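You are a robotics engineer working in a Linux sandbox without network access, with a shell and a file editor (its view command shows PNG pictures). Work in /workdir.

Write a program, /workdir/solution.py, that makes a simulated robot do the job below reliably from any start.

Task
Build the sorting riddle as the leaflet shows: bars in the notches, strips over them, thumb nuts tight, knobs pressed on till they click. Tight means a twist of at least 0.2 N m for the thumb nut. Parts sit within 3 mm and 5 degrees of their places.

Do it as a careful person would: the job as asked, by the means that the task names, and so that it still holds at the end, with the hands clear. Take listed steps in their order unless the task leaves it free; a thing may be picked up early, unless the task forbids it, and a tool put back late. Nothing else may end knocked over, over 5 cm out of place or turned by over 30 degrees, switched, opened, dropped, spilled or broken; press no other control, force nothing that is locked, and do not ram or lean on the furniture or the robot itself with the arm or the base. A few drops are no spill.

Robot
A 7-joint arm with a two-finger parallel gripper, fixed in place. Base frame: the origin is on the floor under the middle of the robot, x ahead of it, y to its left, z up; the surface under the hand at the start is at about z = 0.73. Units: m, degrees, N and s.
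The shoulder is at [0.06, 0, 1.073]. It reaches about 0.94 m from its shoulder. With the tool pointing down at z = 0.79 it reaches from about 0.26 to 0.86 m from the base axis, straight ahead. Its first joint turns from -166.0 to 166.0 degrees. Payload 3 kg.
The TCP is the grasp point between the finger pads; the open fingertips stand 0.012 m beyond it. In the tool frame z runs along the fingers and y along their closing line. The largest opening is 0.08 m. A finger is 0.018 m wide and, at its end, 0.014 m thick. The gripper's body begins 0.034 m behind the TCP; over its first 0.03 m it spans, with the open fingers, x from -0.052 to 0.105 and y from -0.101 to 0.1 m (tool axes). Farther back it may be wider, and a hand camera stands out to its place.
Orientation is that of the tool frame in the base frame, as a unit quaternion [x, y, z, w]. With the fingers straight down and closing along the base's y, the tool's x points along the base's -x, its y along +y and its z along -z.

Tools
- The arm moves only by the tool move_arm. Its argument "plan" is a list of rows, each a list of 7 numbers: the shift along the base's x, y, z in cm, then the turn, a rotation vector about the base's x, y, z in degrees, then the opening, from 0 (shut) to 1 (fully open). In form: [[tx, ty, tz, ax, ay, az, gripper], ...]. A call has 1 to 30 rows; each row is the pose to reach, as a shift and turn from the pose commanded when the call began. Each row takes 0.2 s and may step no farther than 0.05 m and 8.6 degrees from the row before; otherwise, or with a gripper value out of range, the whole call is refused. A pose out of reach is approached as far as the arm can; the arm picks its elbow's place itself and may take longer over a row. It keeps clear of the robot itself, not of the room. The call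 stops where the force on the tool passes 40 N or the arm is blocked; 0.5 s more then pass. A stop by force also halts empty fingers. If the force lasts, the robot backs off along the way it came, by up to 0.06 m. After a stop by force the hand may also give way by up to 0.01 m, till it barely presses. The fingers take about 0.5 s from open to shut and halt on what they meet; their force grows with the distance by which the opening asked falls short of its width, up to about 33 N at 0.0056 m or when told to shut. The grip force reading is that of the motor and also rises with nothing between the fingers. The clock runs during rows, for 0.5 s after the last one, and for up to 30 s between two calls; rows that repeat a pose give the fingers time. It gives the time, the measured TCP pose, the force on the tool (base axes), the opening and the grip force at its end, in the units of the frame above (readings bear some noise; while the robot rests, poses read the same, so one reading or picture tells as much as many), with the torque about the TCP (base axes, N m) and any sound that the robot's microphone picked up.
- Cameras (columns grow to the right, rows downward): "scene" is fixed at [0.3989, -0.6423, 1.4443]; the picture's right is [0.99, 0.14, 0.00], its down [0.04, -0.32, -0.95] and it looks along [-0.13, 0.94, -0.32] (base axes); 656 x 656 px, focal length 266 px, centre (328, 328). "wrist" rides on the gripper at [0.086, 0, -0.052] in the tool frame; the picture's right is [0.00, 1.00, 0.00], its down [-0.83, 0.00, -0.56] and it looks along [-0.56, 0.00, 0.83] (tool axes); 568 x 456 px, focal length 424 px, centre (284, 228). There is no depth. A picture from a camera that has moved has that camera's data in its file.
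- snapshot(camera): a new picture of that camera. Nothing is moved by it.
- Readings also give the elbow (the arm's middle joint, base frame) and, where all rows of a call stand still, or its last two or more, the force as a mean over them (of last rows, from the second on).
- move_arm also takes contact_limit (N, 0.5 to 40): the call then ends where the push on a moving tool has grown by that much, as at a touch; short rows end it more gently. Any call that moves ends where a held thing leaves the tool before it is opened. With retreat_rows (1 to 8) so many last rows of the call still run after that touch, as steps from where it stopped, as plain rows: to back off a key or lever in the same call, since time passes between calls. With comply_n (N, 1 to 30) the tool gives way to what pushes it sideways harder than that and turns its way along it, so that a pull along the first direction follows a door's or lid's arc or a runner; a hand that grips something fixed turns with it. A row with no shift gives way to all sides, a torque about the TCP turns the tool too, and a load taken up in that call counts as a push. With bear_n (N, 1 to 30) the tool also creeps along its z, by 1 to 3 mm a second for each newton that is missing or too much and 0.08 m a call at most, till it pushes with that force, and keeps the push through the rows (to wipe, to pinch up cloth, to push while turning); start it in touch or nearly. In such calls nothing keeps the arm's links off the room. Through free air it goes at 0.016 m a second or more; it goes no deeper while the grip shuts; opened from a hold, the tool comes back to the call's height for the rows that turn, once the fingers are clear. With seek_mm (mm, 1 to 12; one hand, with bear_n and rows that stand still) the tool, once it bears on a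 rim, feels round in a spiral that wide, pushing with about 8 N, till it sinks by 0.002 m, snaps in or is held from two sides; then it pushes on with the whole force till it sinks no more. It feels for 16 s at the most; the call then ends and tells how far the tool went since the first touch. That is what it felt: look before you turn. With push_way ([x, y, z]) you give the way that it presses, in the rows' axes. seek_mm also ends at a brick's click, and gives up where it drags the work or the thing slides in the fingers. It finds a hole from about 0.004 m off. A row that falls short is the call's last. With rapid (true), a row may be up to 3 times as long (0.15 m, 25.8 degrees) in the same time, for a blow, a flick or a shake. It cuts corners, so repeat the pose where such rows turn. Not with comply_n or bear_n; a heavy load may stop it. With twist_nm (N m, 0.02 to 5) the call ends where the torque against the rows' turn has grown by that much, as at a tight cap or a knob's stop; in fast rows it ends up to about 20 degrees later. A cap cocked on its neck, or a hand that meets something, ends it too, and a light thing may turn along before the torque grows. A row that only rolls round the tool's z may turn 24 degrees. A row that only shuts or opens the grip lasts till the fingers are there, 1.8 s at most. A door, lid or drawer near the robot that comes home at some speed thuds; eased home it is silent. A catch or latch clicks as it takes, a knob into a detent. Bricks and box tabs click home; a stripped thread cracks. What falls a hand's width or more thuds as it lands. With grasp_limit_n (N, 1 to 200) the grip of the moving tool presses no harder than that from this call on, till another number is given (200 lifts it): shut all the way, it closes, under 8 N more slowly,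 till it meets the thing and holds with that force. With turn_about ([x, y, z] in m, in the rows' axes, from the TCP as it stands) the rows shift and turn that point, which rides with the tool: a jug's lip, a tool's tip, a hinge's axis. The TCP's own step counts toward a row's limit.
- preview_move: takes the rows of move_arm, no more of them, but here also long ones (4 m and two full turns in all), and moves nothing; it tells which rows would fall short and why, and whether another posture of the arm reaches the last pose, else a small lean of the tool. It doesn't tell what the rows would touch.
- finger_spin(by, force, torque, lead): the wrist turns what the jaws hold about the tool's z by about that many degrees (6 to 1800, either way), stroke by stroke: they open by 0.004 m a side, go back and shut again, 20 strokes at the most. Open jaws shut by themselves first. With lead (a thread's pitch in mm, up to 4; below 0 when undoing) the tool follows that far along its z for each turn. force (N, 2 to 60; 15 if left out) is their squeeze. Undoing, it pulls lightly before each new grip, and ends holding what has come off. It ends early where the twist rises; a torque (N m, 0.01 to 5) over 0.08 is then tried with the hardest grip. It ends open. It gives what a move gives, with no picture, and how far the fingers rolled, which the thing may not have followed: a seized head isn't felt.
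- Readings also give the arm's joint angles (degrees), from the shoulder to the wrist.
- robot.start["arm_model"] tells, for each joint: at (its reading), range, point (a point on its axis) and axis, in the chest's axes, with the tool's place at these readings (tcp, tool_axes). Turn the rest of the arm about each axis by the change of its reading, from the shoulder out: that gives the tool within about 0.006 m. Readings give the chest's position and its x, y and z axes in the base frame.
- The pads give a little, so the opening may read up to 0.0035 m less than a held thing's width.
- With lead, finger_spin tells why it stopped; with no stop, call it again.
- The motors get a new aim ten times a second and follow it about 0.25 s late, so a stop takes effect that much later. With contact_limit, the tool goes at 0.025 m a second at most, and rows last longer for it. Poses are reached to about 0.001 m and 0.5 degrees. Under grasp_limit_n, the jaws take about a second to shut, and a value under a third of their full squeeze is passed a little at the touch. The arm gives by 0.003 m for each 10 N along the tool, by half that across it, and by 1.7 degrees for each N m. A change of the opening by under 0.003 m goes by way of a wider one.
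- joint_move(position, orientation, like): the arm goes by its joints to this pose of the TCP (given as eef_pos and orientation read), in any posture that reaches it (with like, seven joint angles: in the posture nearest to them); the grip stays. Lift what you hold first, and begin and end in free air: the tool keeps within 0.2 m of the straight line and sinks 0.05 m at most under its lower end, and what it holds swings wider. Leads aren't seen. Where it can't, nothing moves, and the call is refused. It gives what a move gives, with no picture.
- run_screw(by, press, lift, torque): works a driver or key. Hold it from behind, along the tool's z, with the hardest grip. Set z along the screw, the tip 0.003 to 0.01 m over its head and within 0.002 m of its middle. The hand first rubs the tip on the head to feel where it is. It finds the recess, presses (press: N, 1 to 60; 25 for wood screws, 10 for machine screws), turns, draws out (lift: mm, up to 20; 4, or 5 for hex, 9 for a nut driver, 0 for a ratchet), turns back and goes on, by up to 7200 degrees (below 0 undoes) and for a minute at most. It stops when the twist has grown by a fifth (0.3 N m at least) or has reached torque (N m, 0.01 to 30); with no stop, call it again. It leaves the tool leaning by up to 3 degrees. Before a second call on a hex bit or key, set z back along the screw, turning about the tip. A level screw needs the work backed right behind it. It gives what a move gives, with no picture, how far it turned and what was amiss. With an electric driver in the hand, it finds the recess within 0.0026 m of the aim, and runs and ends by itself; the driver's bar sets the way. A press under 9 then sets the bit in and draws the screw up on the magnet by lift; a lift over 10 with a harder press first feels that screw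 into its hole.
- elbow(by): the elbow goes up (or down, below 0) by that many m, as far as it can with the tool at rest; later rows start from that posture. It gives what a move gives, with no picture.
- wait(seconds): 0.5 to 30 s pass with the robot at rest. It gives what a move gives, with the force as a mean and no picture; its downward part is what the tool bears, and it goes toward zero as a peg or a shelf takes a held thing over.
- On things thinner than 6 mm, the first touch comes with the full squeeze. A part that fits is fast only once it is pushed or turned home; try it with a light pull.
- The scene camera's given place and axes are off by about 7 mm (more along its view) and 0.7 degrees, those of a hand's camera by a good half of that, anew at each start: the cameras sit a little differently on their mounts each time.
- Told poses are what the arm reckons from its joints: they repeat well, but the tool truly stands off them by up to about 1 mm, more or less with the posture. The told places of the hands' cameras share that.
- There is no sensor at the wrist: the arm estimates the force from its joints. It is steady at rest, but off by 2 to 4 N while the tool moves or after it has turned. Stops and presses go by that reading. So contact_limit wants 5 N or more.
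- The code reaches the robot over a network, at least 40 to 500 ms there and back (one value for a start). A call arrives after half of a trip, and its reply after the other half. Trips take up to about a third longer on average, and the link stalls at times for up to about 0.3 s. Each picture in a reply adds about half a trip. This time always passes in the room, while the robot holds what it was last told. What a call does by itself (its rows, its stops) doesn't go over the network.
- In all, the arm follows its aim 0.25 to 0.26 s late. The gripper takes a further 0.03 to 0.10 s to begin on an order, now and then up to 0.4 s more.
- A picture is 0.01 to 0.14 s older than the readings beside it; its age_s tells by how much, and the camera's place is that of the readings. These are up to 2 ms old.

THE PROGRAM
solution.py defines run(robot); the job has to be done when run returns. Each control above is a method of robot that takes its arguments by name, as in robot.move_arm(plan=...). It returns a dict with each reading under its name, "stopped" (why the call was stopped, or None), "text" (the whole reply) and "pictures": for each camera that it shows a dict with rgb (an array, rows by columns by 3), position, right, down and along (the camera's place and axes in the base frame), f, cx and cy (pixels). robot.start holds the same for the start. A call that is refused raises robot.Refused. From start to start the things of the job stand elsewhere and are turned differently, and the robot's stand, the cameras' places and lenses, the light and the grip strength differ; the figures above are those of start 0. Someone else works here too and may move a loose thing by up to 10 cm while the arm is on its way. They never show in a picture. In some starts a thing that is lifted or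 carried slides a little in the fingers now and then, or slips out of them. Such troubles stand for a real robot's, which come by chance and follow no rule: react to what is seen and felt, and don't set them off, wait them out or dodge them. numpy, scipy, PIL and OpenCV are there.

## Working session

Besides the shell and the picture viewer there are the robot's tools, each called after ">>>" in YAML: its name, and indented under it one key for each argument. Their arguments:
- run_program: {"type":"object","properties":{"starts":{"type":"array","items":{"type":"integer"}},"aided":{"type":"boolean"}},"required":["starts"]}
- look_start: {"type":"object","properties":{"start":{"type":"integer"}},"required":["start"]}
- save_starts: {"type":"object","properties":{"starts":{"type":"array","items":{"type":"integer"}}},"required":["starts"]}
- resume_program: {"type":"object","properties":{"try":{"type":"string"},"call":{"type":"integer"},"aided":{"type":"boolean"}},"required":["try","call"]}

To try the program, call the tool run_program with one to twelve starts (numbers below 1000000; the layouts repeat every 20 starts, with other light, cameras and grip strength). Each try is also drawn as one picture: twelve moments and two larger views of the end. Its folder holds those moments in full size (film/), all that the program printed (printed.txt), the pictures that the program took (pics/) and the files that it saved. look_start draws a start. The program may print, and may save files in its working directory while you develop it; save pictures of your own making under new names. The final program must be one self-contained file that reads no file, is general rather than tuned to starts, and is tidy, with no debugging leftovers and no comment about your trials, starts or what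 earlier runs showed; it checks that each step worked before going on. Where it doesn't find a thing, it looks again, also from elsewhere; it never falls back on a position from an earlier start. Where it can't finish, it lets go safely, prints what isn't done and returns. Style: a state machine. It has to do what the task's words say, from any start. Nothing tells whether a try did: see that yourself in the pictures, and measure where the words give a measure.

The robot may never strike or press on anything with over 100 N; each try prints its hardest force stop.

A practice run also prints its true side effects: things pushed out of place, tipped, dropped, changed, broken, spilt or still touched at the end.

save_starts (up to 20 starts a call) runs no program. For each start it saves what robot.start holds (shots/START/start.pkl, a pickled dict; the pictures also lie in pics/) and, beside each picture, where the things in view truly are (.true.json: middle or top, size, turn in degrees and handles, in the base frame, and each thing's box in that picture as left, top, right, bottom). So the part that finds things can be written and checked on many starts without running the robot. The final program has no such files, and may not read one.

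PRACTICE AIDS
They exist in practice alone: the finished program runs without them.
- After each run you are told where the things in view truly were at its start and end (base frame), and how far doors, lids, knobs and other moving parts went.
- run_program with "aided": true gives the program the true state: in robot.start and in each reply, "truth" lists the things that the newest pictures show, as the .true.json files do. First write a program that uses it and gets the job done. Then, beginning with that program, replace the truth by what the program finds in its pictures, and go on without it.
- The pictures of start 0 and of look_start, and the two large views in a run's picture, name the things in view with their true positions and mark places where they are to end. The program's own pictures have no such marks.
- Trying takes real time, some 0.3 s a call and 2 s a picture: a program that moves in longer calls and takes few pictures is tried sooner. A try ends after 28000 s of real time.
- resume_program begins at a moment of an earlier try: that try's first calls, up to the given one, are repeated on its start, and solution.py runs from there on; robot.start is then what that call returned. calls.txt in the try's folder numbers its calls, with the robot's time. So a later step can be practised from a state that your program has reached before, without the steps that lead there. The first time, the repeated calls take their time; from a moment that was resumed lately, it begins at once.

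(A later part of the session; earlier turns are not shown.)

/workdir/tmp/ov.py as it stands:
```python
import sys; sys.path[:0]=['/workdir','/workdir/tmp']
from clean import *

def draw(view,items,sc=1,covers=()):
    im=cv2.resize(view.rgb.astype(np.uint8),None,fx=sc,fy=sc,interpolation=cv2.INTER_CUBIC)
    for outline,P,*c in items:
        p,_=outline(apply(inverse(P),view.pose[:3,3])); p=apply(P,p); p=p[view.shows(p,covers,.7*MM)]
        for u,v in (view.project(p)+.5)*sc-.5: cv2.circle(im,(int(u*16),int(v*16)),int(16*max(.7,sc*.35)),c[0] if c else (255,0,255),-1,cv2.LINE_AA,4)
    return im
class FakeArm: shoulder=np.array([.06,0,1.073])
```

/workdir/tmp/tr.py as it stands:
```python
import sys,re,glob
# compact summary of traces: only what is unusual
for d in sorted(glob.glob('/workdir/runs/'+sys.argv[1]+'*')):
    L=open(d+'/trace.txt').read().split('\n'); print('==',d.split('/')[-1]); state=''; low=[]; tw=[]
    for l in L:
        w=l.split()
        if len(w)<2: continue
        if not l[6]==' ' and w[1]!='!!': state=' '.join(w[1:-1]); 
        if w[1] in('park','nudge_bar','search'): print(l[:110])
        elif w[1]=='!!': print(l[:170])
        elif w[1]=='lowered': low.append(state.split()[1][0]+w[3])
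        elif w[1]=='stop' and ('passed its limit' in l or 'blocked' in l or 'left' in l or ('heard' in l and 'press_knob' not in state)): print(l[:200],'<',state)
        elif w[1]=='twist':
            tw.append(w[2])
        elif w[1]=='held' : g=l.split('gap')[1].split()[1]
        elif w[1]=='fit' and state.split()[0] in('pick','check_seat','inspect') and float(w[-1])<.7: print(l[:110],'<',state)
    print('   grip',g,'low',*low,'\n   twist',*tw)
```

>>> run_program:
  starts: [80,81,82,83,84,85,86,87,88,89]

```text
start 80: the program ran to its end; ended at 978 s after 529 calls; force stops 0; side effects: none; picture: runs/039_start80/film.png
truly, at the start (base frame, m): aluminium bar middle [0.214, 0.517, 0.753], turned 45.0 degrees; aluminium bar middle [0.247, 0.527, 0.753], turned 45.0 degrees; aluminium bar middle [0.279, 0.536, 0.753], turned 45.0 degrees; aluminium bar middle [0.312, 0.545, 0.753], turned 45.0 degrees; aluminium bar middle [0.345, 0.555, 0.753], turned 45.0 degrees; aluminium bar middle [0.377, 0.564, 0.753], turned 45.0 degrees; aluminium bar middle [0.41, 0.574, 0.753], turned 45.0 degrees; clamp strip middle [0.797, 0.008, 0.735], turned 125.0 degrees; clamp strip middle [0.532, 0.135, 0.735], turned 48.0 degrees; thumb nut middle [0.772, 0.248, 0.737], turned -27.0 degrees; thumb nut middle [0.855, 0.142, 0.737], turned 79.0 degrees; thumb nut middle [0.884, 0.186, 0.737], turned 155.0 degrees; thumb nut middle [0.559, 0.041, 0.737], turned -70.0 degrees; red knob middle [0.691, 0.21, 0.747], turned -76.0 degrees; red knob middle [0.74, 0.319, 0.747], turned -119.0 degrees; bar rest middle [0.312, 0.545, 0.741], turned -74.0 degrees
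truly, at the end (base frame, m): aluminium bar middle [0.599, 0.429, 0.761], turned 45.0 degrees; aluminium bar middle [0.585, 0.415, 0.761], turned -135.0 degrees; aluminium bar middle [0.515, 0.344, 0.761], turned -135.0 degrees; aluminium bar middle [0.529, 0.358, 0.76], turned 138.0 degrees; aluminium bar middle [0.571, 0.401, 0.761], turned 45.0 degrees; aluminium bar middle [0.557, 0.386, 0.761], turned 45.0 degrees; aluminium bar middle [0.543, 0.373, 0.761], turned -135.0 degrees; clamp strip middle [0.486, 0.458, 0.771], turned -135.0 degrees; clamp strip middle [0.627, 0.316, 0.771], turned -135.0 degrees; thumb nut middle [0.687, 0.376, 0.783], turned -25.0 degrees; thumb nut middle [0.546, 0.518, 0.783], turned 15.0 degrees; thumb nut middle [0.567, 0.256, 0.783], turned 119.0 degrees; thumb nut middle [0.425, 0.398, 0.783], turned -45.0 degrees; red knob middle [0.496, 0.327, 0.783], turned -45.0 degrees; red knob middle [0.616, 0.447, 0.783], turned -104.0 degrees; riddle frame middle [0.556, 0.387, 0.757], turned -45.0 degrees
knob 1: the part is not where it was
The riddle is built.
real 1546 s

start 81: the program ran to its end; ended at 891 s after 502 calls; force stops 0; side effects: none; picture: runs/039_start81/film.png
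truly, at the start (base frame, m): aluminium bar middle [0.501, 0.175, 0.753], turned 0.0 degrees; aluminium bar middle [0.534, 0.178, 0.753], turned 0.0 degrees; aluminium bar middle [0.568, 0.182, 0.753], turned 0.0 degrees; aluminium bar middle [0.602, 0.185, 0.753], turned 0.0 degrees; aluminium bar middle [0.636, 0.189, 0.753], turned 0.0 degrees; aluminium bar middle [0.67, 0.192, 0.753], turned 0.0 degrees; aluminium bar middle [0.704, 0.196, 0.753], turned 0.0 degrees; clamp strip middle [0.405, -0.078, 0.735], turned 69.0 degrees; clamp strip middle [0.489, -0.528, 0.735], turned 38.0 degrees; thumb nut middle [0.768, -0.271, 0.737], turned 20.0 degrees; thumb nut middle [0.789, -0.331, 0.737], turned 106.0 degrees; thumb nut middle [0.479, -0.246, 0.737], turned 22.0 degrees; thumb nut middle [0.453, -0.412, 0.737], turned 3.0 degrees; red knob middle [0.742, -0.431, 0.747], turned -162.0 degrees; red knob middle [0.567, -0.289, 0.747], turned -118.0 degrees; riddle frame middle [0.618, -0.12, 0.757], turned -90.0 degrees
truly, at the end (base frame, m): aluminium bar middle [0.678, -0.12, 0.761], turned 0.0 degrees; aluminium bar middle [0.638, -0.12, 0.761], turned 0.0 degrees; aluminium bar middle [0.618, -0.12, 0.761], turned 0.0 degrees; aluminium bar middle [0.599, -0.12, 0.761], turned 180.0 degrees; aluminium bar middle [0.578, -0.12, 0.761], turned 0.0 degrees; aluminium bar middle [0.658, -0.119, 0.761], turned 0.0 degrees; aluminium bar middle [0.559, -0.119, 0.761], turned 0.0 degrees; clamp strip middle [0.619, -0.02, 0.771], turned 180.0 degrees; clamp strip middle [0.617, -0.22, 0.771], turned -1.0 degrees; thumb nut middle [0.703, -0.22, 0.783], turned -22.0 degrees; thumb nut middle [0.533, -0.219, 0.783], turned 41.0 degrees; thumb nut middle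 [0.704, -0.02, 0.783], turned -58.0 degrees; thumb nut middle [0.534, -0.019, 0.783], turned 19.0 degrees; red knob middle [0.703, -0.12, 0.783], turned -178.0 degrees; red knob middle [0.533, -0.119, 0.783], turned -103.0 degrees; riddle frame middle [0.618, -0.12, 0.757], turned -90.0 degrees
The riddle is built.
real 1436 s

start 82: the program ran to its end; ended at 923 s after 502 calls; force stops 0; side effects: none; picture: runs/039_start82/film.png
truly, at the start (base frame, m): aluminium bar middle [0.288, 0.496, 0.753], turned 0.0 degrees; aluminium bar middle [0.318, 0.512, 0.753], turned 0.0 degrees; aluminium bar middle [0.348, 0.528, 0.753], turned 0.0 degrees; aluminium bar middle [0.378, 0.544, 0.753], turned 0.0 degrees; aluminium bar middle [0.408, 0.56, 0.753], turned 0.0 degrees; aluminium bar middle [0.438, 0.576, 0.753], turned 0.0 degrees; aluminium bar middle [0.468, 0.592, 0.753], turned 0.0 degrees; clamp strip middle [0.807, -0.035, 0.735], turned -154.0 degrees; clamp strip middle [0.707, 0.197, 0.735], turned 41.0 degrees; thumb nut middle [0.469, 0.225, 0.737], turned 27.0 degrees; thumb nut middle [0.545, 0.032, 0.737], turned -14.0 degrees; thumb nut middle [0.507, 0.18, 0.737], turned -126.0 degrees; thumb nut middle [0.716, 0.04, 0.737], turned 83.0 degrees; red knob middle [0.895, 0.296, 0.747], turned 79.0 degrees; red knob middle [0.785, 0.153, 0.747], turned 116.0 degrees; riddle frame middle [0.593, 0.352, 0.757], turned -45.0 degrees
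truly, at the end (base frame, m): aluminium bar middle [0.564, 0.323, 0.761], turned -135.0 degrees; aluminium bar middle [0.55, 0.309, 0.761], turned -135.0 degrees; aluminium bar middle [0.593, 0.352, 0.761], turned 45.0 degrees; aluminium bar middle [0.578, 0.337, 0.761], turned 45.0 degrees; aluminium bar middle [0.635, 0.394, 0.761], turned -135.0 degrees; aluminium bar middle [0.621, 0.38, 0.761], turned -135.0 degrees; aluminium bar middle [0.607, 0.366, 0.761], turned -135.0 degrees; clamp strip middle [0.522, 0.423, 0.771], turned 45.0 degrees; clamp strip middle [0.663, 0.281, 0.771], turned 45.0 degrees; thumb nut middle [0.723, 0.341, 0.783], turned -19.0 degrees; thumb nut middle [0.462, 0.363, 0.783], turned 19.0 degrees; thumb nut middle [0.582, 0.483, 0.783], turned -115.0 degrees; thumb nut middle [0.603, 0.221, 0.783], turned 110.0 degrees; red knob middle [0.653, 0.412, 0.783], turned 33.0 degrees; red knob middle [0.532, 0.292, 0.783], turned 132.0 degrees; riddle frame middle [0.592, 0.352, 0.757], turned -45.0 degrees
thumb nut 1: the part is not where it was
The riddle is built.
real 1583 s

start 83: the program ran to its end; ended at 893 s after 492 calls; force stops 0; side effects: none; picture: runs/039_start83/film.png
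truly, at the start (base frame, m): aluminium bar middle [0.208, 0.482, 0.753], turned 0.0 degrees; aluminium bar middle [0.216, 0.515, 0.753], turned 0.0 degrees; aluminium bar middle [0.225, 0.548, 0.753], turned 0.0 degrees; aluminium bar middle [0.233, 0.58, 0.753], turned 0.0 degrees; aluminium bar middle [0.242, 0.613, 0.753], turned 0.0 degrees; aluminium bar middle [0.251, 0.646, 0.753], turned 0.0 degrees; aluminium bar middle [0.259, 0.679, 0.753], turned 0.0 degrees; clamp strip middle [0.588, 0.324, 0.735], turned 43.0 degrees; clamp strip middle [0.712, 0.202, 0.735], turned -49.0 degrees; thumb nut middle [0.707, 0.297, 0.737], turned 61.0 degrees; thumb nut middle [0.732, 0.433, 0.737], turned -147.0 degrees; thumb nut middle [0.679, 0.445, 0.737], turned 151.0 degrees; thumb nut middle [0.498, 0.1, 0.737], turned -147.0 degrees; red knob middle [0.646, 0.509, 0.747], turned 75.0 degrees; red knob middle [0.46, 0.184, 0.747], turned 66.0 degrees; riddle frame middle [0.486, 0.458, 0.757], turned -45.0 degrees
truly, at the end (base frame, m): aluminium bar middle [0.486, 0.459, 0.761], turned -136.0 degrees; aluminium bar middle [0.472, 0.445, 0.761], turned 44.0 degrees; aluminium bar middle [0.529, 0.501, 0.761], turned -136.0 degrees; aluminium bar middle [0.515, 0.486, 0.761], turned 44.0 degrees; aluminium bar middle [0.501, 0.472, 0.761], turned -136.0 degrees; aluminium bar middle [0.457, 0.431, 0.761], turned 44.0 degrees; aluminium bar middle [0.443, 0.417, 0.761], turned 44.0 degrees; clamp strip middle [0.556, 0.386, 0.771], turned 44.0 degrees; clamp strip middle [0.417, 0.529, 0.771], turned 44.0 degrees; thumb nut middle [0.617, 0.446, 0.783], turned 37.0 degrees; thumb nut middle [0.496, 0.327, 0.783], turned 133.0 degrees; thumb nut middle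 [0.477, 0.589, 0.783], turned 166.0 degrees; thumb nut middle [0.356, 0.47, 0.783], turned -139.0 degrees; red knob middle [0.547, 0.518, 0.783], turned 44.0 degrees; red knob middle [0.426, 0.399, 0.783], turned 80.0 degrees; riddle frame middle [0.486, 0.458, 0.757], turned -46.0 degrees
The riddle is built.
real 1523 s

start 84: the program ran to its end; ended at 1051 s after 469 calls; force stops 0; side effects: none; picture: runs/039_start84/film.png
truly, at the start (base frame, m): aluminium bar middle [0.196, 0.61, 0.753], turned 0.0 degrees; aluminium bar middle [0.213, 0.639, 0.753], turned 0.0 degrees; aluminium bar middle [0.231, 0.668, 0.753], turned 0.0 degrees; aluminium bar middle [0.248, 0.697, 0.753], turned 0.0 degrees; aluminium bar middle [0.265, 0.726, 0.753], turned 0.0 degrees; aluminium bar middle [0.283, 0.755, 0.753], turned 0.0 degrees; aluminium bar middle [0.3, 0.785, 0.753], turned 0.0 degrees; clamp strip middle [0.329, 0.404, 0.735], turned 148.0 degrees; clamp strip middle [0.469, 0.222, 0.735], turned -82.0 degrees; thumb nut middle [0.773, 0.318, 0.737], turned -53.0 degrees; thumb nut middle [0.58, 0.367, 0.737], turned -152.0 degrees; thumb nut middle [0.631, 0.399, 0.737], turned -169.0 degrees; thumb nut middle [0.523, 0.31, 0.737], turned 23.0 degrees; red knob middle [0.673, 0.47, 0.747], turned 122.0 degrees; red knob middle [0.658, 0.309, 0.747], turned 10.0 degrees; bar rest middle [0.248, 0.697, 0.741], turned -31.0 degrees
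truly, at the end (base frame, m): aluminium bar middle [0.493, 0.535, 0.761], turned -135.0 degrees; aluminium bar middle [0.451, 0.493, 0.761], turned -135.0 degrees; aluminium bar middle [0.437, 0.478, 0.761], turned 45.0 degrees; aluminium bar middle [0.48, 0.521, 0.761], turned -135.0 degrees; aluminium bar middle [0.466, 0.507, 0.761], turned -135.0 degrees; aluminium bar middle [0.423, 0.465, 0.76], turned 141.0 degrees; aluminium bar middle [0.408, 0.451, 0.761], turned -135.0 degrees; clamp strip middle [0.521, 0.422, 0.771], turned 45.0 degrees; clamp strip middle [0.381, 0.564, 0.771], turned 45.0 degrees; thumb nut middle [0.461, 0.362, 0.783], turned -70.0 degrees; thumb nut middle [0.581, 0.482, 0.783], turned 174.0 degrees; thumb nut middle [0.441, 0.624, 0.783], turned -171.0 degrees; thumb nut middle [0.32, 0.504, 0.783], turned 9.0 degrees; red knob middle [0.511, 0.553, 0.783], turned 107.0 degrees; red knob middle [0.39, 0.433, 0.783], turned 39.0 degrees; riddle frame middle [0.451, 0.493, 0.757], turned -45.0 degrees
The riddle is built.
real 1684 s

start 85: the program ran to its end; ended at 1381 s after 615 calls; force stops 0; side effects: none; picture: runs/039_start85/film.png
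truly, at the start (base frame, m): aluminium bar middle [0.136, 0.688, 0.753], turned 0.0 degrees; aluminium bar middle [0.163, 0.709, 0.753], turned 0.0 degrees; aluminium bar middle [0.189, 0.73, 0.753], turned 0.0 degrees; aluminium bar middle [0.216, 0.751, 0.753], turned 0.0 degrees; aluminium bar middle [0.242, 0.773, 0.753], turned 0.0 degrees; aluminium bar middle [0.269, 0.794, 0.753], turned 0.0 degrees; aluminium bar middle [0.296, 0.815, 0.753], turned 0.0 degrees; clamp strip middle [0.178, 0.462, 0.735], turned 106.0 degrees; clamp strip middle [0.532, 0.183, 0.735], turned 137.0 degrees; thumb nut middle [0.352, 0.314, 0.737], turned -55.0 degrees; thumb nut middle [0.794, 0.339, 0.737], turned 131.0 degrees; thumb nut middle [0.577, 0.565, 0.737], turned -19.0 degrees; thumb nut middle [0.65, 0.49, 0.737], turned -127.0 degrees; red knob middle [0.609, 0.45, 0.747], turned 111.0 degrees; red knob middle [0.328, 0.434, 0.747], turned -102.0 degrees; bar rest middle [0.216, 0.751, 0.741], turned -51.0 degrees
truly, at the end (base frame, m): aluminium bar middle [0.409, 0.592, 0.761], turned 44.0 degrees; aluminium bar middle [0.394, 0.579, 0.761], turned 45.0 degrees; aluminium bar middle [0.38, 0.565, 0.761], turned 45.0 degrees; aluminium bar middle [0.366, 0.55, 0.761], turned 45.0 degrees; aluminium bar middle [0.423, 0.607, 0.761], turned 44.0 degrees; aluminium bar middle [0.352, 0.537, 0.76], turned -60.0 degrees; aluminium bar middle [0.337, 0.523, 0.761], turned 45.0 degrees; clamp strip middle [0.45, 0.492, 0.771], turned -136.0 degrees; clamp strip middle [0.311, 0.636, 0.771], turned -136.0 degrees; thumb nut middle [0.25, 0.576, 0.783], turned -65.0 degrees; thumb nut middle [0.39, 0.433, 0.783], turned 82.0 degrees; thumb nut middle [0.371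, 0.695, 0.783], turned 81.0 degrees; thumb nut middle [0.511, 0.552, 0.783], turned -64.0 degrees; red knob middle [0.32, 0.505, 0.783], turned 126.0 degrees; red knob middle [0.441, 0.624, 0.783], turned -148.0 degrees; riddle frame middle [0.38, 0.564, 0.757], turned -46.0 degrees
bar 7: no grip is in reach and clear
bar 7: the fingers met something on the way down
bar 7: the fingers met something on the way down
bar 7: the fingers met something on the way down
The riddle is built.
real 1810 s

start 86: the program ran to its end; ended at 967 s after 502 calls; force stops 0; side effects: none; picture: runs/039_start86/film.png
truly, at the start (base frame, m): aluminium bar middle [0.163, 0.608, 0.753], turned 0.0 degrees; aluminium bar middle [0.193, 0.623, 0.753], turned 0.0 degrees; aluminium bar middle [0.224, 0.637, 0.753], turned 0.0 degrees; aluminium bar middle [0.255, 0.652, 0.753], turned 0.0 degrees; aluminium bar middle [0.285, 0.667, 0.753], turned 0.0 degrees; aluminium bar middle [0.316, 0.682, 0.753], turned 0.0 degrees; aluminium bar middle [0.347, 0.696, 0.753], turned 0.0 degrees; clamp strip middle [0.578, 0.266, 0.735], turned 36.0 degrees; clamp strip middle [0.606, 0.162, 0.735], turned -134.0 degrees; thumb nut middle [0.695, 0.408, 0.737], turned 159.0 degrees; thumb nut middle [0.404, 0.366, 0.737], turned -21.0 degrees; thumb nut middle [0.743, 0.235, 0.737], turned -41.0 degrees; thumb nut middle [0.76, 0.289, 0.737], turned 51.0 degrees; red knob middle [0.613, 0.609, 0.747], turned 102.0 degrees; red knob middle [0.822, 0.413, 0.747], turned -106.0 degrees; bar rest middle [0.255, 0.652, 0.741], turned -64.0 degrees
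truly, at the end (base frame, m): aluminium bar middle [0.508, 0.479, 0.761], turned 44.0 degrees; aluminium bar middle [0.522, 0.493, 0.76], turned 137.0 degrees; aluminium bar middle [0.494, 0.465, 0.761], turned -136.0 degrees; aluminium bar middle [0.48, 0.451, 0.76], turned 137.0 degrees; aluminium bar middle [0.565, 0.535, 0.761], turned 45.0 degrees; aluminium bar middle [0.551, 0.521, 0.761], turned 44.0 degrees; aluminium bar middle [0.537, 0.507, 0.76], turned 137.0 degrees; clamp strip middle [0.592, 0.422, 0.771], turned -136.0 degrees; clamp strip middle [0.452, 0.565, 0.771], turned 44.0 degrees; thumb nut middle [0.652, 0.482, 0.783], turned 131.0 degrees; thumb nut middle [0.391, 0.506, 0.783], turned -34.0 degrees; thumb nut middle [0.512, 0.625, 0.783], turned -14.0 degrees; thumb nut middle [0.531, 0.363, 0.783], turned 41.0 degrees; red knob middle [0.461, 0.434, 0.783], turned 56.0 degrees; red knob middle [0.582, 0.553, 0.783], turned -136.0 degrees; riddle frame middle [0.522, 0.494, 0.757], turned -46.0 degrees
The riddle is built.
real 1575 s

start 87: the program ran to its end; ended at 935 s after 529 calls; force stops 1, the hardest at 40 N; side effects: none; picture: runs/039_start87/film.png
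truly, at the start (base frame, m): aluminium bar middle [0.241, 0.576, 0.753], turned 0.0 degrees; aluminium bar middle [0.275, 0.583, 0.753], turned 0.0 degrees; aluminium bar middle [0.308, 0.589, 0.753], turned 0.0 degrees; aluminium bar middle [0.341, 0.596, 0.753], turned 0.0 degrees; aluminium bar middle [0.374, 0.603, 0.753], turned 0.0 degrees; aluminium bar middle [0.408, 0.61, 0.753], turned 0.0 degrees; aluminium bar middle [0.441, 0.617, 0.753], turned 0.0 degrees; clamp strip middle [0.66, 0.26, 0.735], turned 43.0 degrees; clamp strip middle [0.749, 0.256, 0.735], turned 43.0 degrees; thumb nut middle [0.442, 0.259, 0.737], turned -100.0 degrees; thumb nut middle [0.925, 0.15, 0.737], turned 68.0 degrees; thumb nut middle [0.549, 0.051, 0.737], turned 21.0 degrees; thumb nut middle [0.774, 0.192, 0.737], turned 48.0 degrees; red knob middle [0.875, 0.25, 0.747], turned -150.0 degrees; red knob middle [0.664, 0.111, 0.747], turned 80.0 degrees; riddle frame middle [0.557, 0.388, 0.757], turned -45.0 degrees
truly, at the end (base frame, m): aluminium bar middle [0.586, 0.415, 0.761], turned 44.0 degrees; aluminium bar middle [0.6, 0.43, 0.761], turned 44.0 degrees; aluminium bar middle [0.515, 0.345, 0.761], turned 44.0 degrees; aluminium bar middle [0.529, 0.359, 0.761], turned 44.0 degrees; aluminium bar middle [0.543, 0.373, 0.761], turned 44.0 degrees; aluminium bar middle [0.557, 0.387, 0.761], turned 45.0 degrees; aluminium bar middle [0.572, 0.401, 0.761], turned 44.0 degrees; clamp strip middle [0.627, 0.316, 0.771], turned -135.0 degrees; clamp strip middle [0.487, 0.459, 0.771], turned -136.0 degrees; thumb nut middle [0.548, 0.519, 0.783], turned -144.0 degrees; thumb nut middle [0.566, 0.257, 0.783], turned 20.0 degrees; thumb nut middle [0.426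, 0.4, 0.783], turned 34.0 degrees; thumb nut middle [0.688, 0.376, 0.783], turned 23.0 degrees; red knob middle [0.618, 0.447, 0.783], turned -166.0 degrees; red knob middle [0.496, 0.328, 0.783], turned 94.0 degrees; riddle frame middle [0.557, 0.388, 0.757], turned -46.0 degrees
thumb nut 1: the nut could not be turned (stopped in row 19: the force on the tool passed its limit at 40 N (the readings are from after the stop); the commanded pose is now the measured one)
The riddle is built.
real 1558 s

start 88: the program ran to its end; ended at 928 s after 501 calls; force stops 0; side effects: none; picture: runs/039_start88/film.png
truly, at the start (base frame, m): aluminium bar middle [0.334, 0.422, 0.753], turned 0.0 degrees; aluminium bar middle [0.357, 0.447, 0.753], turned 0.0 degrees; aluminium bar middle [0.381, 0.471, 0.753], turned 0.0 degrees; aluminium bar middle [0.404, 0.496, 0.753], turned 0.0 degrees; aluminium bar middle [0.428, 0.52, 0.753], turned 0.0 degrees; aluminium bar middle [0.451, 0.545, 0.753], turned 0.0 degrees; aluminium bar middle [0.475, 0.57, 0.753], turned 0.0 degrees; clamp strip middle [0.576, 0.014, 0.735], turned 162.0 degrees; clamp strip middle [0.834, -0.026, 0.735], turned -148.0 degrees; thumb nut middle [0.606, 0.153, 0.737], turned 45.0 degrees; thumb nut middle [0.724, 0.218, 0.737], turned -107.0 degrees; thumb nut middle [0.85, 0.269, 0.737], turned -130.0 degrees; thumb nut middle [0.788, 0.115, 0.737], turned -172.0 degrees; red knob middle [0.83, 0.353, 0.747], turned 162.0 degrees; red knob middle [0.814, 0.241, 0.747], turned -49.0 degrees
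truly, at the end (base frame, m): aluminium bar middle [0.6, 0.358, 0.761], turned 45.0 degrees; aluminium bar middle [0.586, 0.344, 0.76], turned 141.0 degrees; aluminium bar middle [0.614, 0.372, 0.761], turned 45.0 degrees; aluminium bar middle [0.671, 0.429, 0.761], turned 45.0 degrees; aluminium bar middle [0.657, 0.414, 0.761], turned 45.0 degrees; aluminium bar middle [0.643, 0.4, 0.761], turned 45.0 degrees; aluminium bar middle [0.629, 0.386, 0.76], turned 142.0 degrees; clamp strip middle [0.558, 0.458, 0.771], turned -135.0 degrees; clamp strip middle [0.698, 0.316, 0.771], turned -136.0 degrees; thumb nut middle [0.497, 0.398, 0.783], turned 42.0 degrees; thumb nut middle [0.759, 0.376, 0.783], turned -123.0 degrees; thumb nut middle [0.638, 0.256, 0.783], turned 164.0 degrees; thumb nut middle [0.618, 0.518, 0.783], turned 176.0 degrees; red knob middle [0.688, 0.447, 0.783], turned 117.0 degrees; red knob middle [0.567, 0.327, 0.783], turned -35.0 degrees; riddle frame middle [0.628, 0.387, 0.757], turned -45.0 degrees
The riddle is built.
real 1434 s

start 89: the program ran to its end; ended at 961 s after 482 calls; force stops 0; side effects: none; picture: runs/039_start89/film.png
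truly, at the start (base frame, m): aluminium bar middle [0.234, 0.566, 0.753], turned 0.0 degrees; aluminium bar middle [0.243, 0.599, 0.753], turned 0.0 degrees; aluminium bar middle [0.252, 0.632, 0.753], turned 0.0 degrees; aluminium bar middle [0.262, 0.664, 0.753], turned 0.0 degrees; aluminium bar middle [0.271, 0.697, 0.753], turned 0.0 degrees; aluminium bar middle [0.28, 0.73, 0.753], turned 0.0 degrees; aluminium bar middle [0.289, 0.763, 0.753], turned 0.0 degrees; clamp strip middle [0.557, 0.315, 0.735], turned -131.0 degrees; clamp strip middle [0.752, 0.061, 0.735], turned -143.0 degrees; thumb nut middle [0.436, 0.188, 0.737], turned 166.0 degrees; thumb nut middle [0.708, 0.346, 0.737], turned -62.0 degrees; red knob middle [0.704, 0.177, 0.747], turned -82.0 degrees; red knob middle [0.735, 0.274, 0.747], turned 93.0 degrees; bar rest middle [0.262, 0.664, 0.741], turned -16.0 degrees
truly, at the end (base frame, m): aluminium bar middle [0.501, 0.472, 0.761], turned -135.0 degrees; aluminium bar middle [0.486, 0.458, 0.761], turned -135.0 degrees; aluminium bar middle [0.514, 0.486, 0.761], turned -135.0 degrees; aluminium bar middle [0.458, 0.43, 0.761], turned -135.0 degrees; aluminium bar middle [0.444, 0.416, 0.761], turned -135.0 degrees; aluminium bar middle [0.529, 0.5, 0.761], turned -135.0 degrees; aluminium bar middle [0.472, 0.444, 0.761], turned -135.0 degrees; clamp strip middle [0.556, 0.387, 0.771], turned 45.0 degrees; clamp strip middle [0.416, 0.529, 0.771], turned 44.0 degrees; thumb nut middle [0.355, 0.47, 0.783], turned 159.0 degrees; thumb nut middle [0.617, 0.447, 0.783], turned -83.0 degrees; thumb nut middle [0.495, 0.328, 0.783], turned -140.0 degrees; thumb nut middle [0.476, 0.589, 0.783], turned 26.0 degrees; red knob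 middle [0.425, 0.399, 0.783], turned -53.0 degrees; red knob middle [0.546, 0.518, 0.783], turned 122.0 degrees; riddle frame middle [0.486, 0.458, 0.757], turned -45.0 degrees
The riddle is built.
real 1549 s
```

```bash
cd /workdir && python3 tmp/tr.py 039 | cut -c1-220
```

```text
== 039_start80
  626 park thumb nut 3 t1032
  750 park thumb nut 4 t1235
  867    fit knob v61 n1 [-1.2  6.   0. ] [0. 0. 0.] 0.00 < pick knob 1
  867 !! knob 1: the part is not where it was
  869 search knob 1 t1442
  978 !! The riddle is built.
   grip 23.1 low b8.5 b8.3 b8.6 b8.5 b6.5 b8.1 b9.2 c-0.6 c-1.0 t6.0 t5.4 t5.7 t6.5 k-0.2 k-0.2 
   twist 19 16 17 17
== 039_start81
  690 park thumb nut 4 t1145
  842 park knob 2 t1388
  891 !! The riddle is built.
   grip 31.0 low b9.8 b9.7 b9.0 b9.0 b8.6 b9.2 b11.8 c-0.1 c0.0 t6.4 t6.4 t6.1 t9.7 k0.1 k0.1 
   twist 17 17 17 17
== 039_start82
  387    fit thumb nut v44 n1 [ 0.  -1.2  0. ] [0. 0. 0.] 0.00 < pick thumb nut 1
  387 !! thumb nut 1: the part is not where it was
  389 search thumb nut 1 t508
  871 park knob 2 t1525
  922 !! The riddle is built.
   grip 41.9 low b9.9 b8.9 b9.5 b9.3 b9.1 b8.7 b8.8 c-0.4 c-0.2 t5.5 t5.7 t5.9 t5.8 k-0.0 k0.1 
   twist 16 17 16 16
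== 039_start83
  710 park thumb nut 4 t1250
  893 !! The riddle is built.
   grip 32.8 low b10.1 b10.5 b9.1 b9.9 b10.3 b10.8 b11.1 c-0.3 c16.4 t6.1 t6.2 t6.4 t6.6 k0.9 k1.4 
   twist 17 17 17 17
== 039_start84
 1050 !! The riddle is built.
   grip 44.4 low b10.0 b10.0 b9.2 b9.6 b9.2 b9.9 b9.6 c17.3 c0.1 t7.0 t6.6 t6.6 t9.8 k0.4 k0.0 
   twist 17 17 17 17
== 039_start85
  347 !! bar 7: no grip is in reach and clear
  397 search bar 7 t481
  478 !! bar 7: the fingers met something on the way down
  480 search bar 7 t562
  538 !! bar 7: the fingers met something on the way down
  540 search bar 7 t624
  599 !! bar 7: the fingers met something on the way down
  601 search bar 7 t678
  661    fit bar v62 n1 [8.7 0.4 0.1] [ 0.  -0.   0.3] 0.68 < pick bar 7
  669    fit bar v64 n1 [-3.2 -0.1  0.1] [-0.   0.  -0.1] 0.67 < pick bar 7
 1153 park thumb nut 4 t1525
 1380 !! The riddle is built.
   grip 32.3 low b10.3 b8.5 b9.9 b7.4 b8.8 b9.7 b8.8 c-0.2 c1.1 t5.9 t6.3 t6.4 t9.6 k-0.5 k0.4 
   twist 17 17 17 17
== 039_start86
  852 park knob 1 t1468
  910 park knob 2 t1519
  966 !! The riddle is built.
   grip 24.0 low b10.2 b8.8 b9.3 b9.0 b10.1 b8.5 b10.7 c-0.1 c0.1 t6.2 t9.5 t6.1 t6.4 k0.1 k0.1 
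   twist 17 17 17 17
== 039_start87
  356 park clamp strip 2 t471
  488    stop r 19: the force on the tool passed its limit at 40 N (the readings are from after the stop [] [426.5 398.4 791.5] F [ 1.  -0.4 -1.7] gap 0.0271 < tighten thumb nut 1
  489 !! thumb nut 1: the nut could not be turned (stopped in row 19: the force on the tool passed its limit at 40 N (the readings are from after the stop); the commanded
  733 park thumb nut 4 t1275
  884 park knob 2 t1511
  935 !! The riddle is built.
   grip 30.3 low b10.7 b9.3 b10.0 b9.1 b9.5 b9.4 b11.0 c0.0 c-0.0 t6.5 t6.4 t6.2 t6.6 k-0.3 k0.3 
   twist 21 17 17 17
== 039_start88
  720 park thumb nut 4 t1149
  875 park knob 2 t1388
  928 !! The riddle is built.
   grip 37.6 low b9.9 b8.0 b8.6 b9.7 b9.0 b9.2 b9.9 c-0.8 c0.1 t6.0 t6.1 t6.4 t6.4 k0.0 k-0.1 
   twist 17 17 17 17
== 039_start89
  397 park clamp strip 2 t494
  960 !! The riddle is built.
   grip 41.7 low b10.5 b9.2 b9.6 b9.7 b8.8 b8.8 b10.3 c-0.5 c0.2 t5.9 t9.3 t6.2 t6.2 k-0.2 k2.9 
   twist 19 17 17 17
```

```bash
cd /workdir && awk '/pick bar 6/{f=1} /pick clamp strip 1/{f=0} f' runs/039_start85/trace.txt | cut -c1-175 | grep -v "frame \["; echo ------; grep -n -B14 -A22 "passed its" runs/039_start87/trace.txt | cut -c1-230 | head -60
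```

```text
  310 pick bar 6 t391
  314    fit bar v32 n1 [0.4 1.  0.2] [ 0.   0.  -0.2] 0.98
  319    held [-37.    0.    8.2] [ 0.   0.2 -0.3] gap 0.0087 32.8 polar [73.2 -3.6 -6.1 55.5] stretch 0.699
  319 carry bar 6 t397
  324 line_up bar 6 t402
  325    fit bar v33 n1 [0.2 0.2 0.1] [-0.   0.2  0.1] 0.98
  330 lay_bar bar 6 t408
  333    stop r 8: touch [] [379.2 510.8 777.7] F [ 1.6 -0.1  1.6] gap 0.0087
  333    lowered to 9.7 F [ 1.6 -0.1  1.6]
  337 check_seat bar 6 t415
  339    fit bar v34 n1 [-0.2  0.2  0.1] [-0. -0. -0.] 1.00
  339 feel_top bar 6 t418
  345    stop r 10: touch [] [351.8 536.7 777.8] F [1.8 0.4 0.1] gap 0.0
  347 shove bar 7 t434
  347 !! bar 7: no grip is in reach and clear
  397 search bar 7 t481
  435    identify bar v39 n3 [293.2 813.7 731.3] tilt 13 -1.75
  435    identify bar v39 n3 [423.9 659.3 777.7] tilt 15 0.31
  460    identify bar v42 n3 [295.9 815.7 752.5] tilt 0 0.74
  460    identify bar v42 n3 [295.9 815.7 752.5] tilt 0 0.76
  460 pick bar 7 t548
  474    fit bar v43 n1 [ 0.1  0.4 -0. ] [ 0.  -0.1  0. ] 0.93
  478    stop r 5: touch [] [333.7 764.6 769.8] F [-0.3  1.7 -1. ] gap 0.0219
  478 !! bar 7: the fingers met something on the way down
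  478 recover bar 7 t560
  480 search bar 7 t562
  520    identify bar v48 n3 [296.3 816.1 752.5] tilt 0 0.75
  520    identify bar v48 n3 [296.4 816.1 752.5] tilt 0 0.74
  520 pick bar 7 t610
  534    fit bar v49 n1 [0.3 0.4 0. ] [ 0.  -0.   0.1] 0.90
  538    stop r 5: touch [] [329.1 770.9 770. ] F [-2.  -2.2 -1.6] gap 0.0219
  538 !! bar 7: the fingers met something on the way down
  538 recover bar 7 t621
  540 search bar 7 t624
  580    identify bar v54 n3 [296.2 816.6 752.2] tilt 0 0.79
  580    identify bar v54 n3 [296.2 816.6 752.2] tilt 0 0.79
  580 pick bar 7 t666
  595    fit bar v55 n1 [0.4 0.4 0. ] [ 0.  -0.1  0.1] 0.97
  599    stop r 5: touch [] [340.2 758.9 769.7] F [-0.3 -0.3 -1.4] gap 0.0219
  599 !! bar 7: the fingers met something on the way down
  599 recover bar 7 t676
  601 search bar 7 t678
  642    identify bar v60 n3 [296.2 817.1 751.9] tilt 0 0.79
  642    identify bar v60 n3 [296.2 817.1 751.9] tilt 0 0.79
  642 pick bar 7 t719
  657    fit bar v61 n1 [7.2 0.2 0.1] [ 0.   0.  -0.2] 0.74
  657 pick bar 7 t725
  661    fit bar v62 n1 [8.7 0.4 0.1] [ 0.  -0.   0.3] 0.68
  661 pick bar 7 t727
  665    fit bar v63 n1 [ 9.9 -0.3  0.2] [ 0.   0.1 -0.1] 0.72
  665 pick bar 7 t730
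  669    fit bar v64 n1 [-3.2 -0.1  0.1] [-0.   0.  -0.1] 0.67
  674    held [-72.8   0.    8.8] [-0.   0.3 -0.2] gap 0.0087 32.4 polar [ 71.1  -6.8 -11.   57.4] stretch 0.706
  674 carry bar 7 t734
  679 line_up bar 7 t737
  681    fit bar v65 n1 [-7.4  0.4  0.4] [0.  0.6 0.3] 0.45
  681    fit bar v65 n1 [-8.1  0.7  0.5] [0.  2.5 0.6] 0.44
  681    fit bar v65 n1 [-4.9  0.4  0.5] [0.  2.5 0.5] 0.45
  681    fit bar v65 n1 [-7.2  0.4  0.7] [0.  3.4 0.4] 0.40
  681    fit bar v65 n1 [-5.   0.5  0.6] [0.  2.5 0.5] 0.48
  681    fit bar v65 n1 [-7.4  0.4  0.6] [-0.   3.1  0.3] 0.43
  681    fit bar v65 n1 [-0.9  0.2 -0.2] [0.  0.2 0.5] 0.35
  681    fit bar v65 n1 [-7.4  0.5  0.4] [0.  2.  0.4] 0.44
  681    fit bar v65 n1 [-4.5  0.2  0.1] [0.  0.3 0.4] 0.45
  681    fit bar v65 n1 [-6.1  0.4  0.2] [0.  1.1 0.3] 0.34
  681    fit bar v65 n1 [-7.1  0.8  0.9] [0.  2.5 0.6] 0.37
  681    fit bar v65 n1 [ 1.8 -0.2 -0.3] [-0.   0.6 -0.1] 0.13
  681    fit bar v65 n1 [-6.6  0.5  0.9] [0.  2.  0.4] 0.35
  681    fit bar v65 n1 [ 1.   0.2 -0.1] [ 0.  -0.2  0.1] 0.16
  681    fit bar v65 n1 [-4.7  0.3  0.7] [0.  1.3 0.2] 0.26
  681    fit bar v65 n1 [-3.6  0.1  0.3] [-0.   1.3  0.4] 0.28
  681    fit bar v65 n1 [-5.3 -0.2  0.1] [ 0.   1.1 -0.1] 0.30
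  681    fit bar v65 n1 [-4.8  0.3  0.3] [ 0.   0.4 -0. ] 0.24
  681    fit bar v65 n1 [-10.9  -0.4   0.2] [-0.   1.4 -0.3] 0.38
  686    fit bar v66 n1 [-0.7  0.2  0. ] [-0.   0.   0.1] 0.38
  686    fit bar v66 n1 [-6.6  0.6 -0.4] [ 0.  -0.8  0.7] 0.67
  686    fit bar v66 n1 [-5.4  0.1  0.1] [ 0.  -0.4  0.4] 0.69
  686    fit bar v66 n1 [-8.9  0.5  0.4] [0.  0.6 0.5] 0.49
  686    fit bar v66 n1 [-7.5 -0.6  0.3] [-0.   0.4 -0.3] 0.70
  686    fit bar v66 n1 [-5.4  0.4 -0.4] [ 0.  -1.4  0.5] 0.54
  686    fit bar v66 n1 [-8.4  0.5  0.2] [0.  0.6 0.6] 0.56
  686    fit bar v66 n1 [0.1 0.8 0.2] [ 0.  -0.1  0.6] 0.42
  686    fit bar v66 n1 [-7.9  0.4  0.1] [ 0.  -0.   0.5] 0.57
  686    fit bar v66 n1 [-4.2  0.2  0.3] [-0.   2.2  0.4] 0.34
  686    fit bar v66 n1 [-8.8  0.4 -0. ] [0.  0.  0.5] 0.57
  686    fit bar v66 n1 [-3.3  0.2 -0.4] [0.  0.1 0.1] 0.36
  686    fit bar v66 n1 [-2.1  0.3  0. ] [ 0.  -0.2  0.3] 0.41
  686    fit bar v66 n1 [-6.   0.3  0.1] [-0.   0.8  0.5] 0.42
  686    fit bar v66 n1 [-4.2  0.4  0.3] [0.  1.  0.2] 0.41
  686    fit bar v66 n1 [-8.6  0.1 -0.2] [ 0.   0.5 -0.1] 0.29
  686    fit bar v66 n1 [-0.2  0.2  0.1] [0.  0.4 0.2] 0.36
  686    fit bar v66 n1 [-8.4 -0.2  0.2] [-0.   1.2 -0. ] 0.26
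  686    fit bar v66 n1 [-6.6  0.9  0.2] [0.  0.5 0.8] 0.45
  691    fit bar v67 n1 [-0.  -0.6  0.1] [ 0.   0.1 -0.5] 0.68
  691    fit bar v67 n1 [-5.7 -0.6  0.7] [-0.   0.3 -0.3] 0.57
  691    fit bar v67 n1 [-2.8 -0.5  0.4] [ 0.  -4.7  0.2] 0.72
  691    fit bar v67 n1 [ 2.4 -0.9  0.2] [-0.   0.6 -0.7] 0.67
  691    fit bar v67 n1 [ 5.1 -0.4  0.1] [ 0.   0.  -0.5] 0.64
  691    fit bar v67 n1 [-1.6  0.1  0.6] [ 0.   2.2 -0.2] 0.64
  691    fit bar v67 n1 [ 2.3 -0.8  0.1] [-0.   2.7 -0.4] 0.71
  691    fit bar v67 n1 [-2.8 -0.5  0.6] [ 0.   2.3 -0.5] 0.67
  691    fit bar v67 n1 [ 3.9 -0.7 -0.3] [-0.  -0.5 -0.2] 0.71
  691    fit bar v67 n1 [-1.2 -0.4  0.8] [ 0.   1.  -0.3] 0.69
  691    fit bar v67 n1 [ 0.3 -0.8  0.7] [-0.   2.  -0.5] 0.69
  691    fit bar v67 n1 [-0.5 -0.8  0.3] [ 0.  -0.8 -0.5] 0.64
  691    fit bar v67 n1 [-6.1 -0.4  1.1] [ 0.   4.6 -0.3] 0.77
  691    fit bar v67 n1 [-7.2  0.5  0.7] [-0.   2.   0.2] 0.95
  691    fit bar v67 n1 [ 1.  -0.4 -0.6] [ 0.  -0.9  0. ] 0.57
  691    fit bar v67 n1 [-7.   0.6  0.9] [0.  0.2 0.2] 0.99
  691    fit bar v67 n1 [ 0.9 -0.2 -0.2] [ 0.  -2.2  0.1] 0.62
  691    fit bar v67 n1 [-7.5  0.5  0.4] [ 0.  -0.7  0.2] 0.87
  691    fit bar v67 n1 [-5.9 -0.3  0.6] [ 0.  -0.  -0.3] 0.85
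  699 lay_bar bar 7 t756
  702    stop r 7: touch [] [374.2 486.5 778.6] F [1.5 1.8 1.6] gap 0.0087
  702    lowered to 8.8 F [1.5 1.8 1.6]
  706 check_seat bar 7 t763
  708    fit bar v68 n1 [-0.7  0.7  0.7] [-0. -0.  0.] 1.00
  708 feel_top bar 7 t765
  715    stop r 10: touch [] [338.1 522.9 777.9] F [-2.7 -0.8 -0.8] gap 0.0
------
158-  394    fit clamp strip v45 n1 [-1.6 -1.1 -0.1] [-0.   0.  -0.3] 0.98
159-  394 feel_top clamp strip 2 t524
160-  404    stop r 10: touch [] [628.5 316.8 788.3] F [ 1.8 -0.4  0.8] gap 0.0
161-  405 pick thumb nut 1 t541
162-  410    fit thumb nut v46 n1 [ 0.2 -0.3  0.3] [ 0.  0. -0.] 0.91
163-  414    held [0.1 0.  7. ] [ 0.1 -0.2  0. ] gap 0.0255 29.9 polar [  6.   -0.1  -0.2 114. ] stretch 0.421
164-  414 carry thumb nut 1 t550
165-  419 line_up thumb nut 1 t558
166-  420    fit thumb nut v47 n1 [ 0.6  0.1 -0.1] [-0.  0. -0.] 0.98
167-  420    frame [ 0.3 -0.1 -0.1] -0.27
168-  423 start_nut thumb nut 1 t565
169-  425    stop r 8: touch [] [426.6 398.2 796.4] F [ 1.3 -1.9 -0.3] gap 0.0255
170-  425    lowered to 6.5 F [ 1.3 -1.9 -0.3]
171-  428 tighten thumb nut 1 t589
172:  488    stop r 19: the force on the tool passed its limit at 40 N (the readings are from after the stop [] [426.5 398.4 791.5] F [ 1.  -0.4 -1.7] gap 0.0271
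173:  489 !! thumb nut 1: the nut could not be turned (stopped in row 19: the force on the tool passed its limit at 40 N (the readings are from after the stop); the commanded pose is now the measured one)
174-  489 recover thumb nut 1 t778
175-  491 check_seat thumb nut 1 t781
176-  492    frame [-0.1 -0.1 -0.1] -0.35
177-  492    fit thumb nut v48 n1 [-0.5  0.4  0.1] [-0. -0. -0.] 0.95
178-  492 feel_top thumb nut 1 t783
179-  498    stop r 11: touch [] [427.  398.5 803.3] F [-0.6 -0.4 -1. ] gap 0.0
180-  499 tighten thumb nut 1 t790
181-  509    stop r 2: the torque grew by the amount asked; the commanded pose is now the measured one [] [425.9 399.4 791.2] F [0.3 0.  1.4] gap 0.0268
182-  512    twist 21 25.4:0.51 25.4:0.57 25.4:0.56 27.1:0.19 27.1:0.30 34.0:-0.25 34.0:0.01 26.8:0.18 33.7:-0.11 26.8:0.01 26.8:0.15 33.9:0.16 33.9:0.19
183-  512 check_seat thumb nut 1 t817
184-  514    frame [0.2 0.1 0.1] 0.1
185-  514    fit thumb nut v49 n1 [0.2 0.1 0.4] [-0. -0. -0.] 0.95
186-  514 feel_top thumb nut 1 t818
187-  521    stop r 11: touch [] [426.6 398.9 803.1] F [-1.  -0.4 -0.4] gap 0.0
188-  522 pick thumb nut 2 t829
189-  528    fit thumb nut v50 n1 [ 0.9 -0.2  0.1] [ 0.  0. -0.] 0.94
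190-  531    held [0.4 0.  7.7] [-0.2  0.   0.1] gap 0.0255 30.6 polar [ 15.1  -0.    0.2 119.8] stretch 0.664
191-  531 carry thumb nut 2 t836
192-  534 line_up thumb nut 2 t841
193-  536    fit thumb nut v51 n1 [0.1 0.  0.1] [ 0.  -0.1 -0. ] 0.94
194-  536    frame [-0.3  0.2 -0.3] -0.25
195-  539 start_nut thumb nut 2 t848
```

```bash
cd /workdir/tmp && cat ../src/*.py > clean.py && python3 lv.py o.png 039_start85:32,43,49,55,61,64 sc=0.9 ov=1; grep -A1 -h "pick bar 7" ../runs/02[5-9]*start5/trace.txt ../runs/02[5-9]*start5/trace.txt | head; grep -h -A3 "pick bar 7" ../runs/0*_start5/trace.txt | grep held | tail -5; grep "part bar\|mount" ../runs/039_start85/trace.txt
```

```text
  264 pick bar 7 t317
  268    fit bar v35 n1 [ 4.3 -0.3 -0. ] [-0.  -0.  -0.1] 0.80
  268 pick bar 7 t320
  271    fit bar v36 n1 [-0.8  0.1  0. ] [-0.   0.   0.1] 0.80
--
  286 pick bar 7 t334
  289    fit bar v38 n1 [-1.8  0.3 -0.1] [-0.  -0.1 -0.2] 0.95
--
  264 pick bar 7 t317
  268    fit bar v35 n1 [ 4.3 -0.3 -0. ] [-0.  -0.  -0.1] 0.80
  255    held [-84.7   0.    7.3] [-0.1 -0.1 -0.2] gap 0.0088 42.1 polar [69.  -3.5 -6.2 59.7] stretch 0.702
  274    held [-96.9   0.    7.9] [-0.1 -0.2  0. ] gap 0.0084 41.9 polar [68.6 -3.9 -5.7 60. ] stretch 0.699
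  292    held [-36.7   0.    8.3] [ 0.1 -0.  -0.1] gap 0.0084 41.6 polar [98.5  0.1 -0.1 57.1] stretch 0.555
   91    mount [-1.1 -0.2  2.5] [-0.1 -0.2  0.1] frame [380.7 564.9 730.1] 134.85592762150029
   91    part bar [270.  794.7 752.3]
   91    part bar [243.3 773.6 752.3]
   91    part bar [137.9 689.7 753. ]
   91    part bar [216.6 752.5 752.4]
   91    part bar [191.1 731.8 753.8]
   91    part bar [164.4 710.8 753.3]
   91    part bar [636.8 570.1 752.6]
  896    stop r 6: the torque grew by the amount asked; the commanded pose is now the measured one [] [249.1 575.2 791.6] F [-0.1 -2.   0.7] gap 0.0255
 1010    stop r 3: the torque grew by the amount asked; the commanded pose is now the measured one [] [510.7 552.9 791.7] F [ 0.1 -0.5 -0.5] gap 0.0274
 1125    stop r 13: the torque grew by the amount asked; the commanded pose is now the measured one [] [370.6 695.4 791.4] F [ 1.   1.  -0.2] gap 0.0253
 1274    stop r 3: the torque grew by the amount asked; the commanded pose is now the measured one [] [390.6 435.  791.3] F [-1.5 -0.6 -0.9] gap 0.027
```

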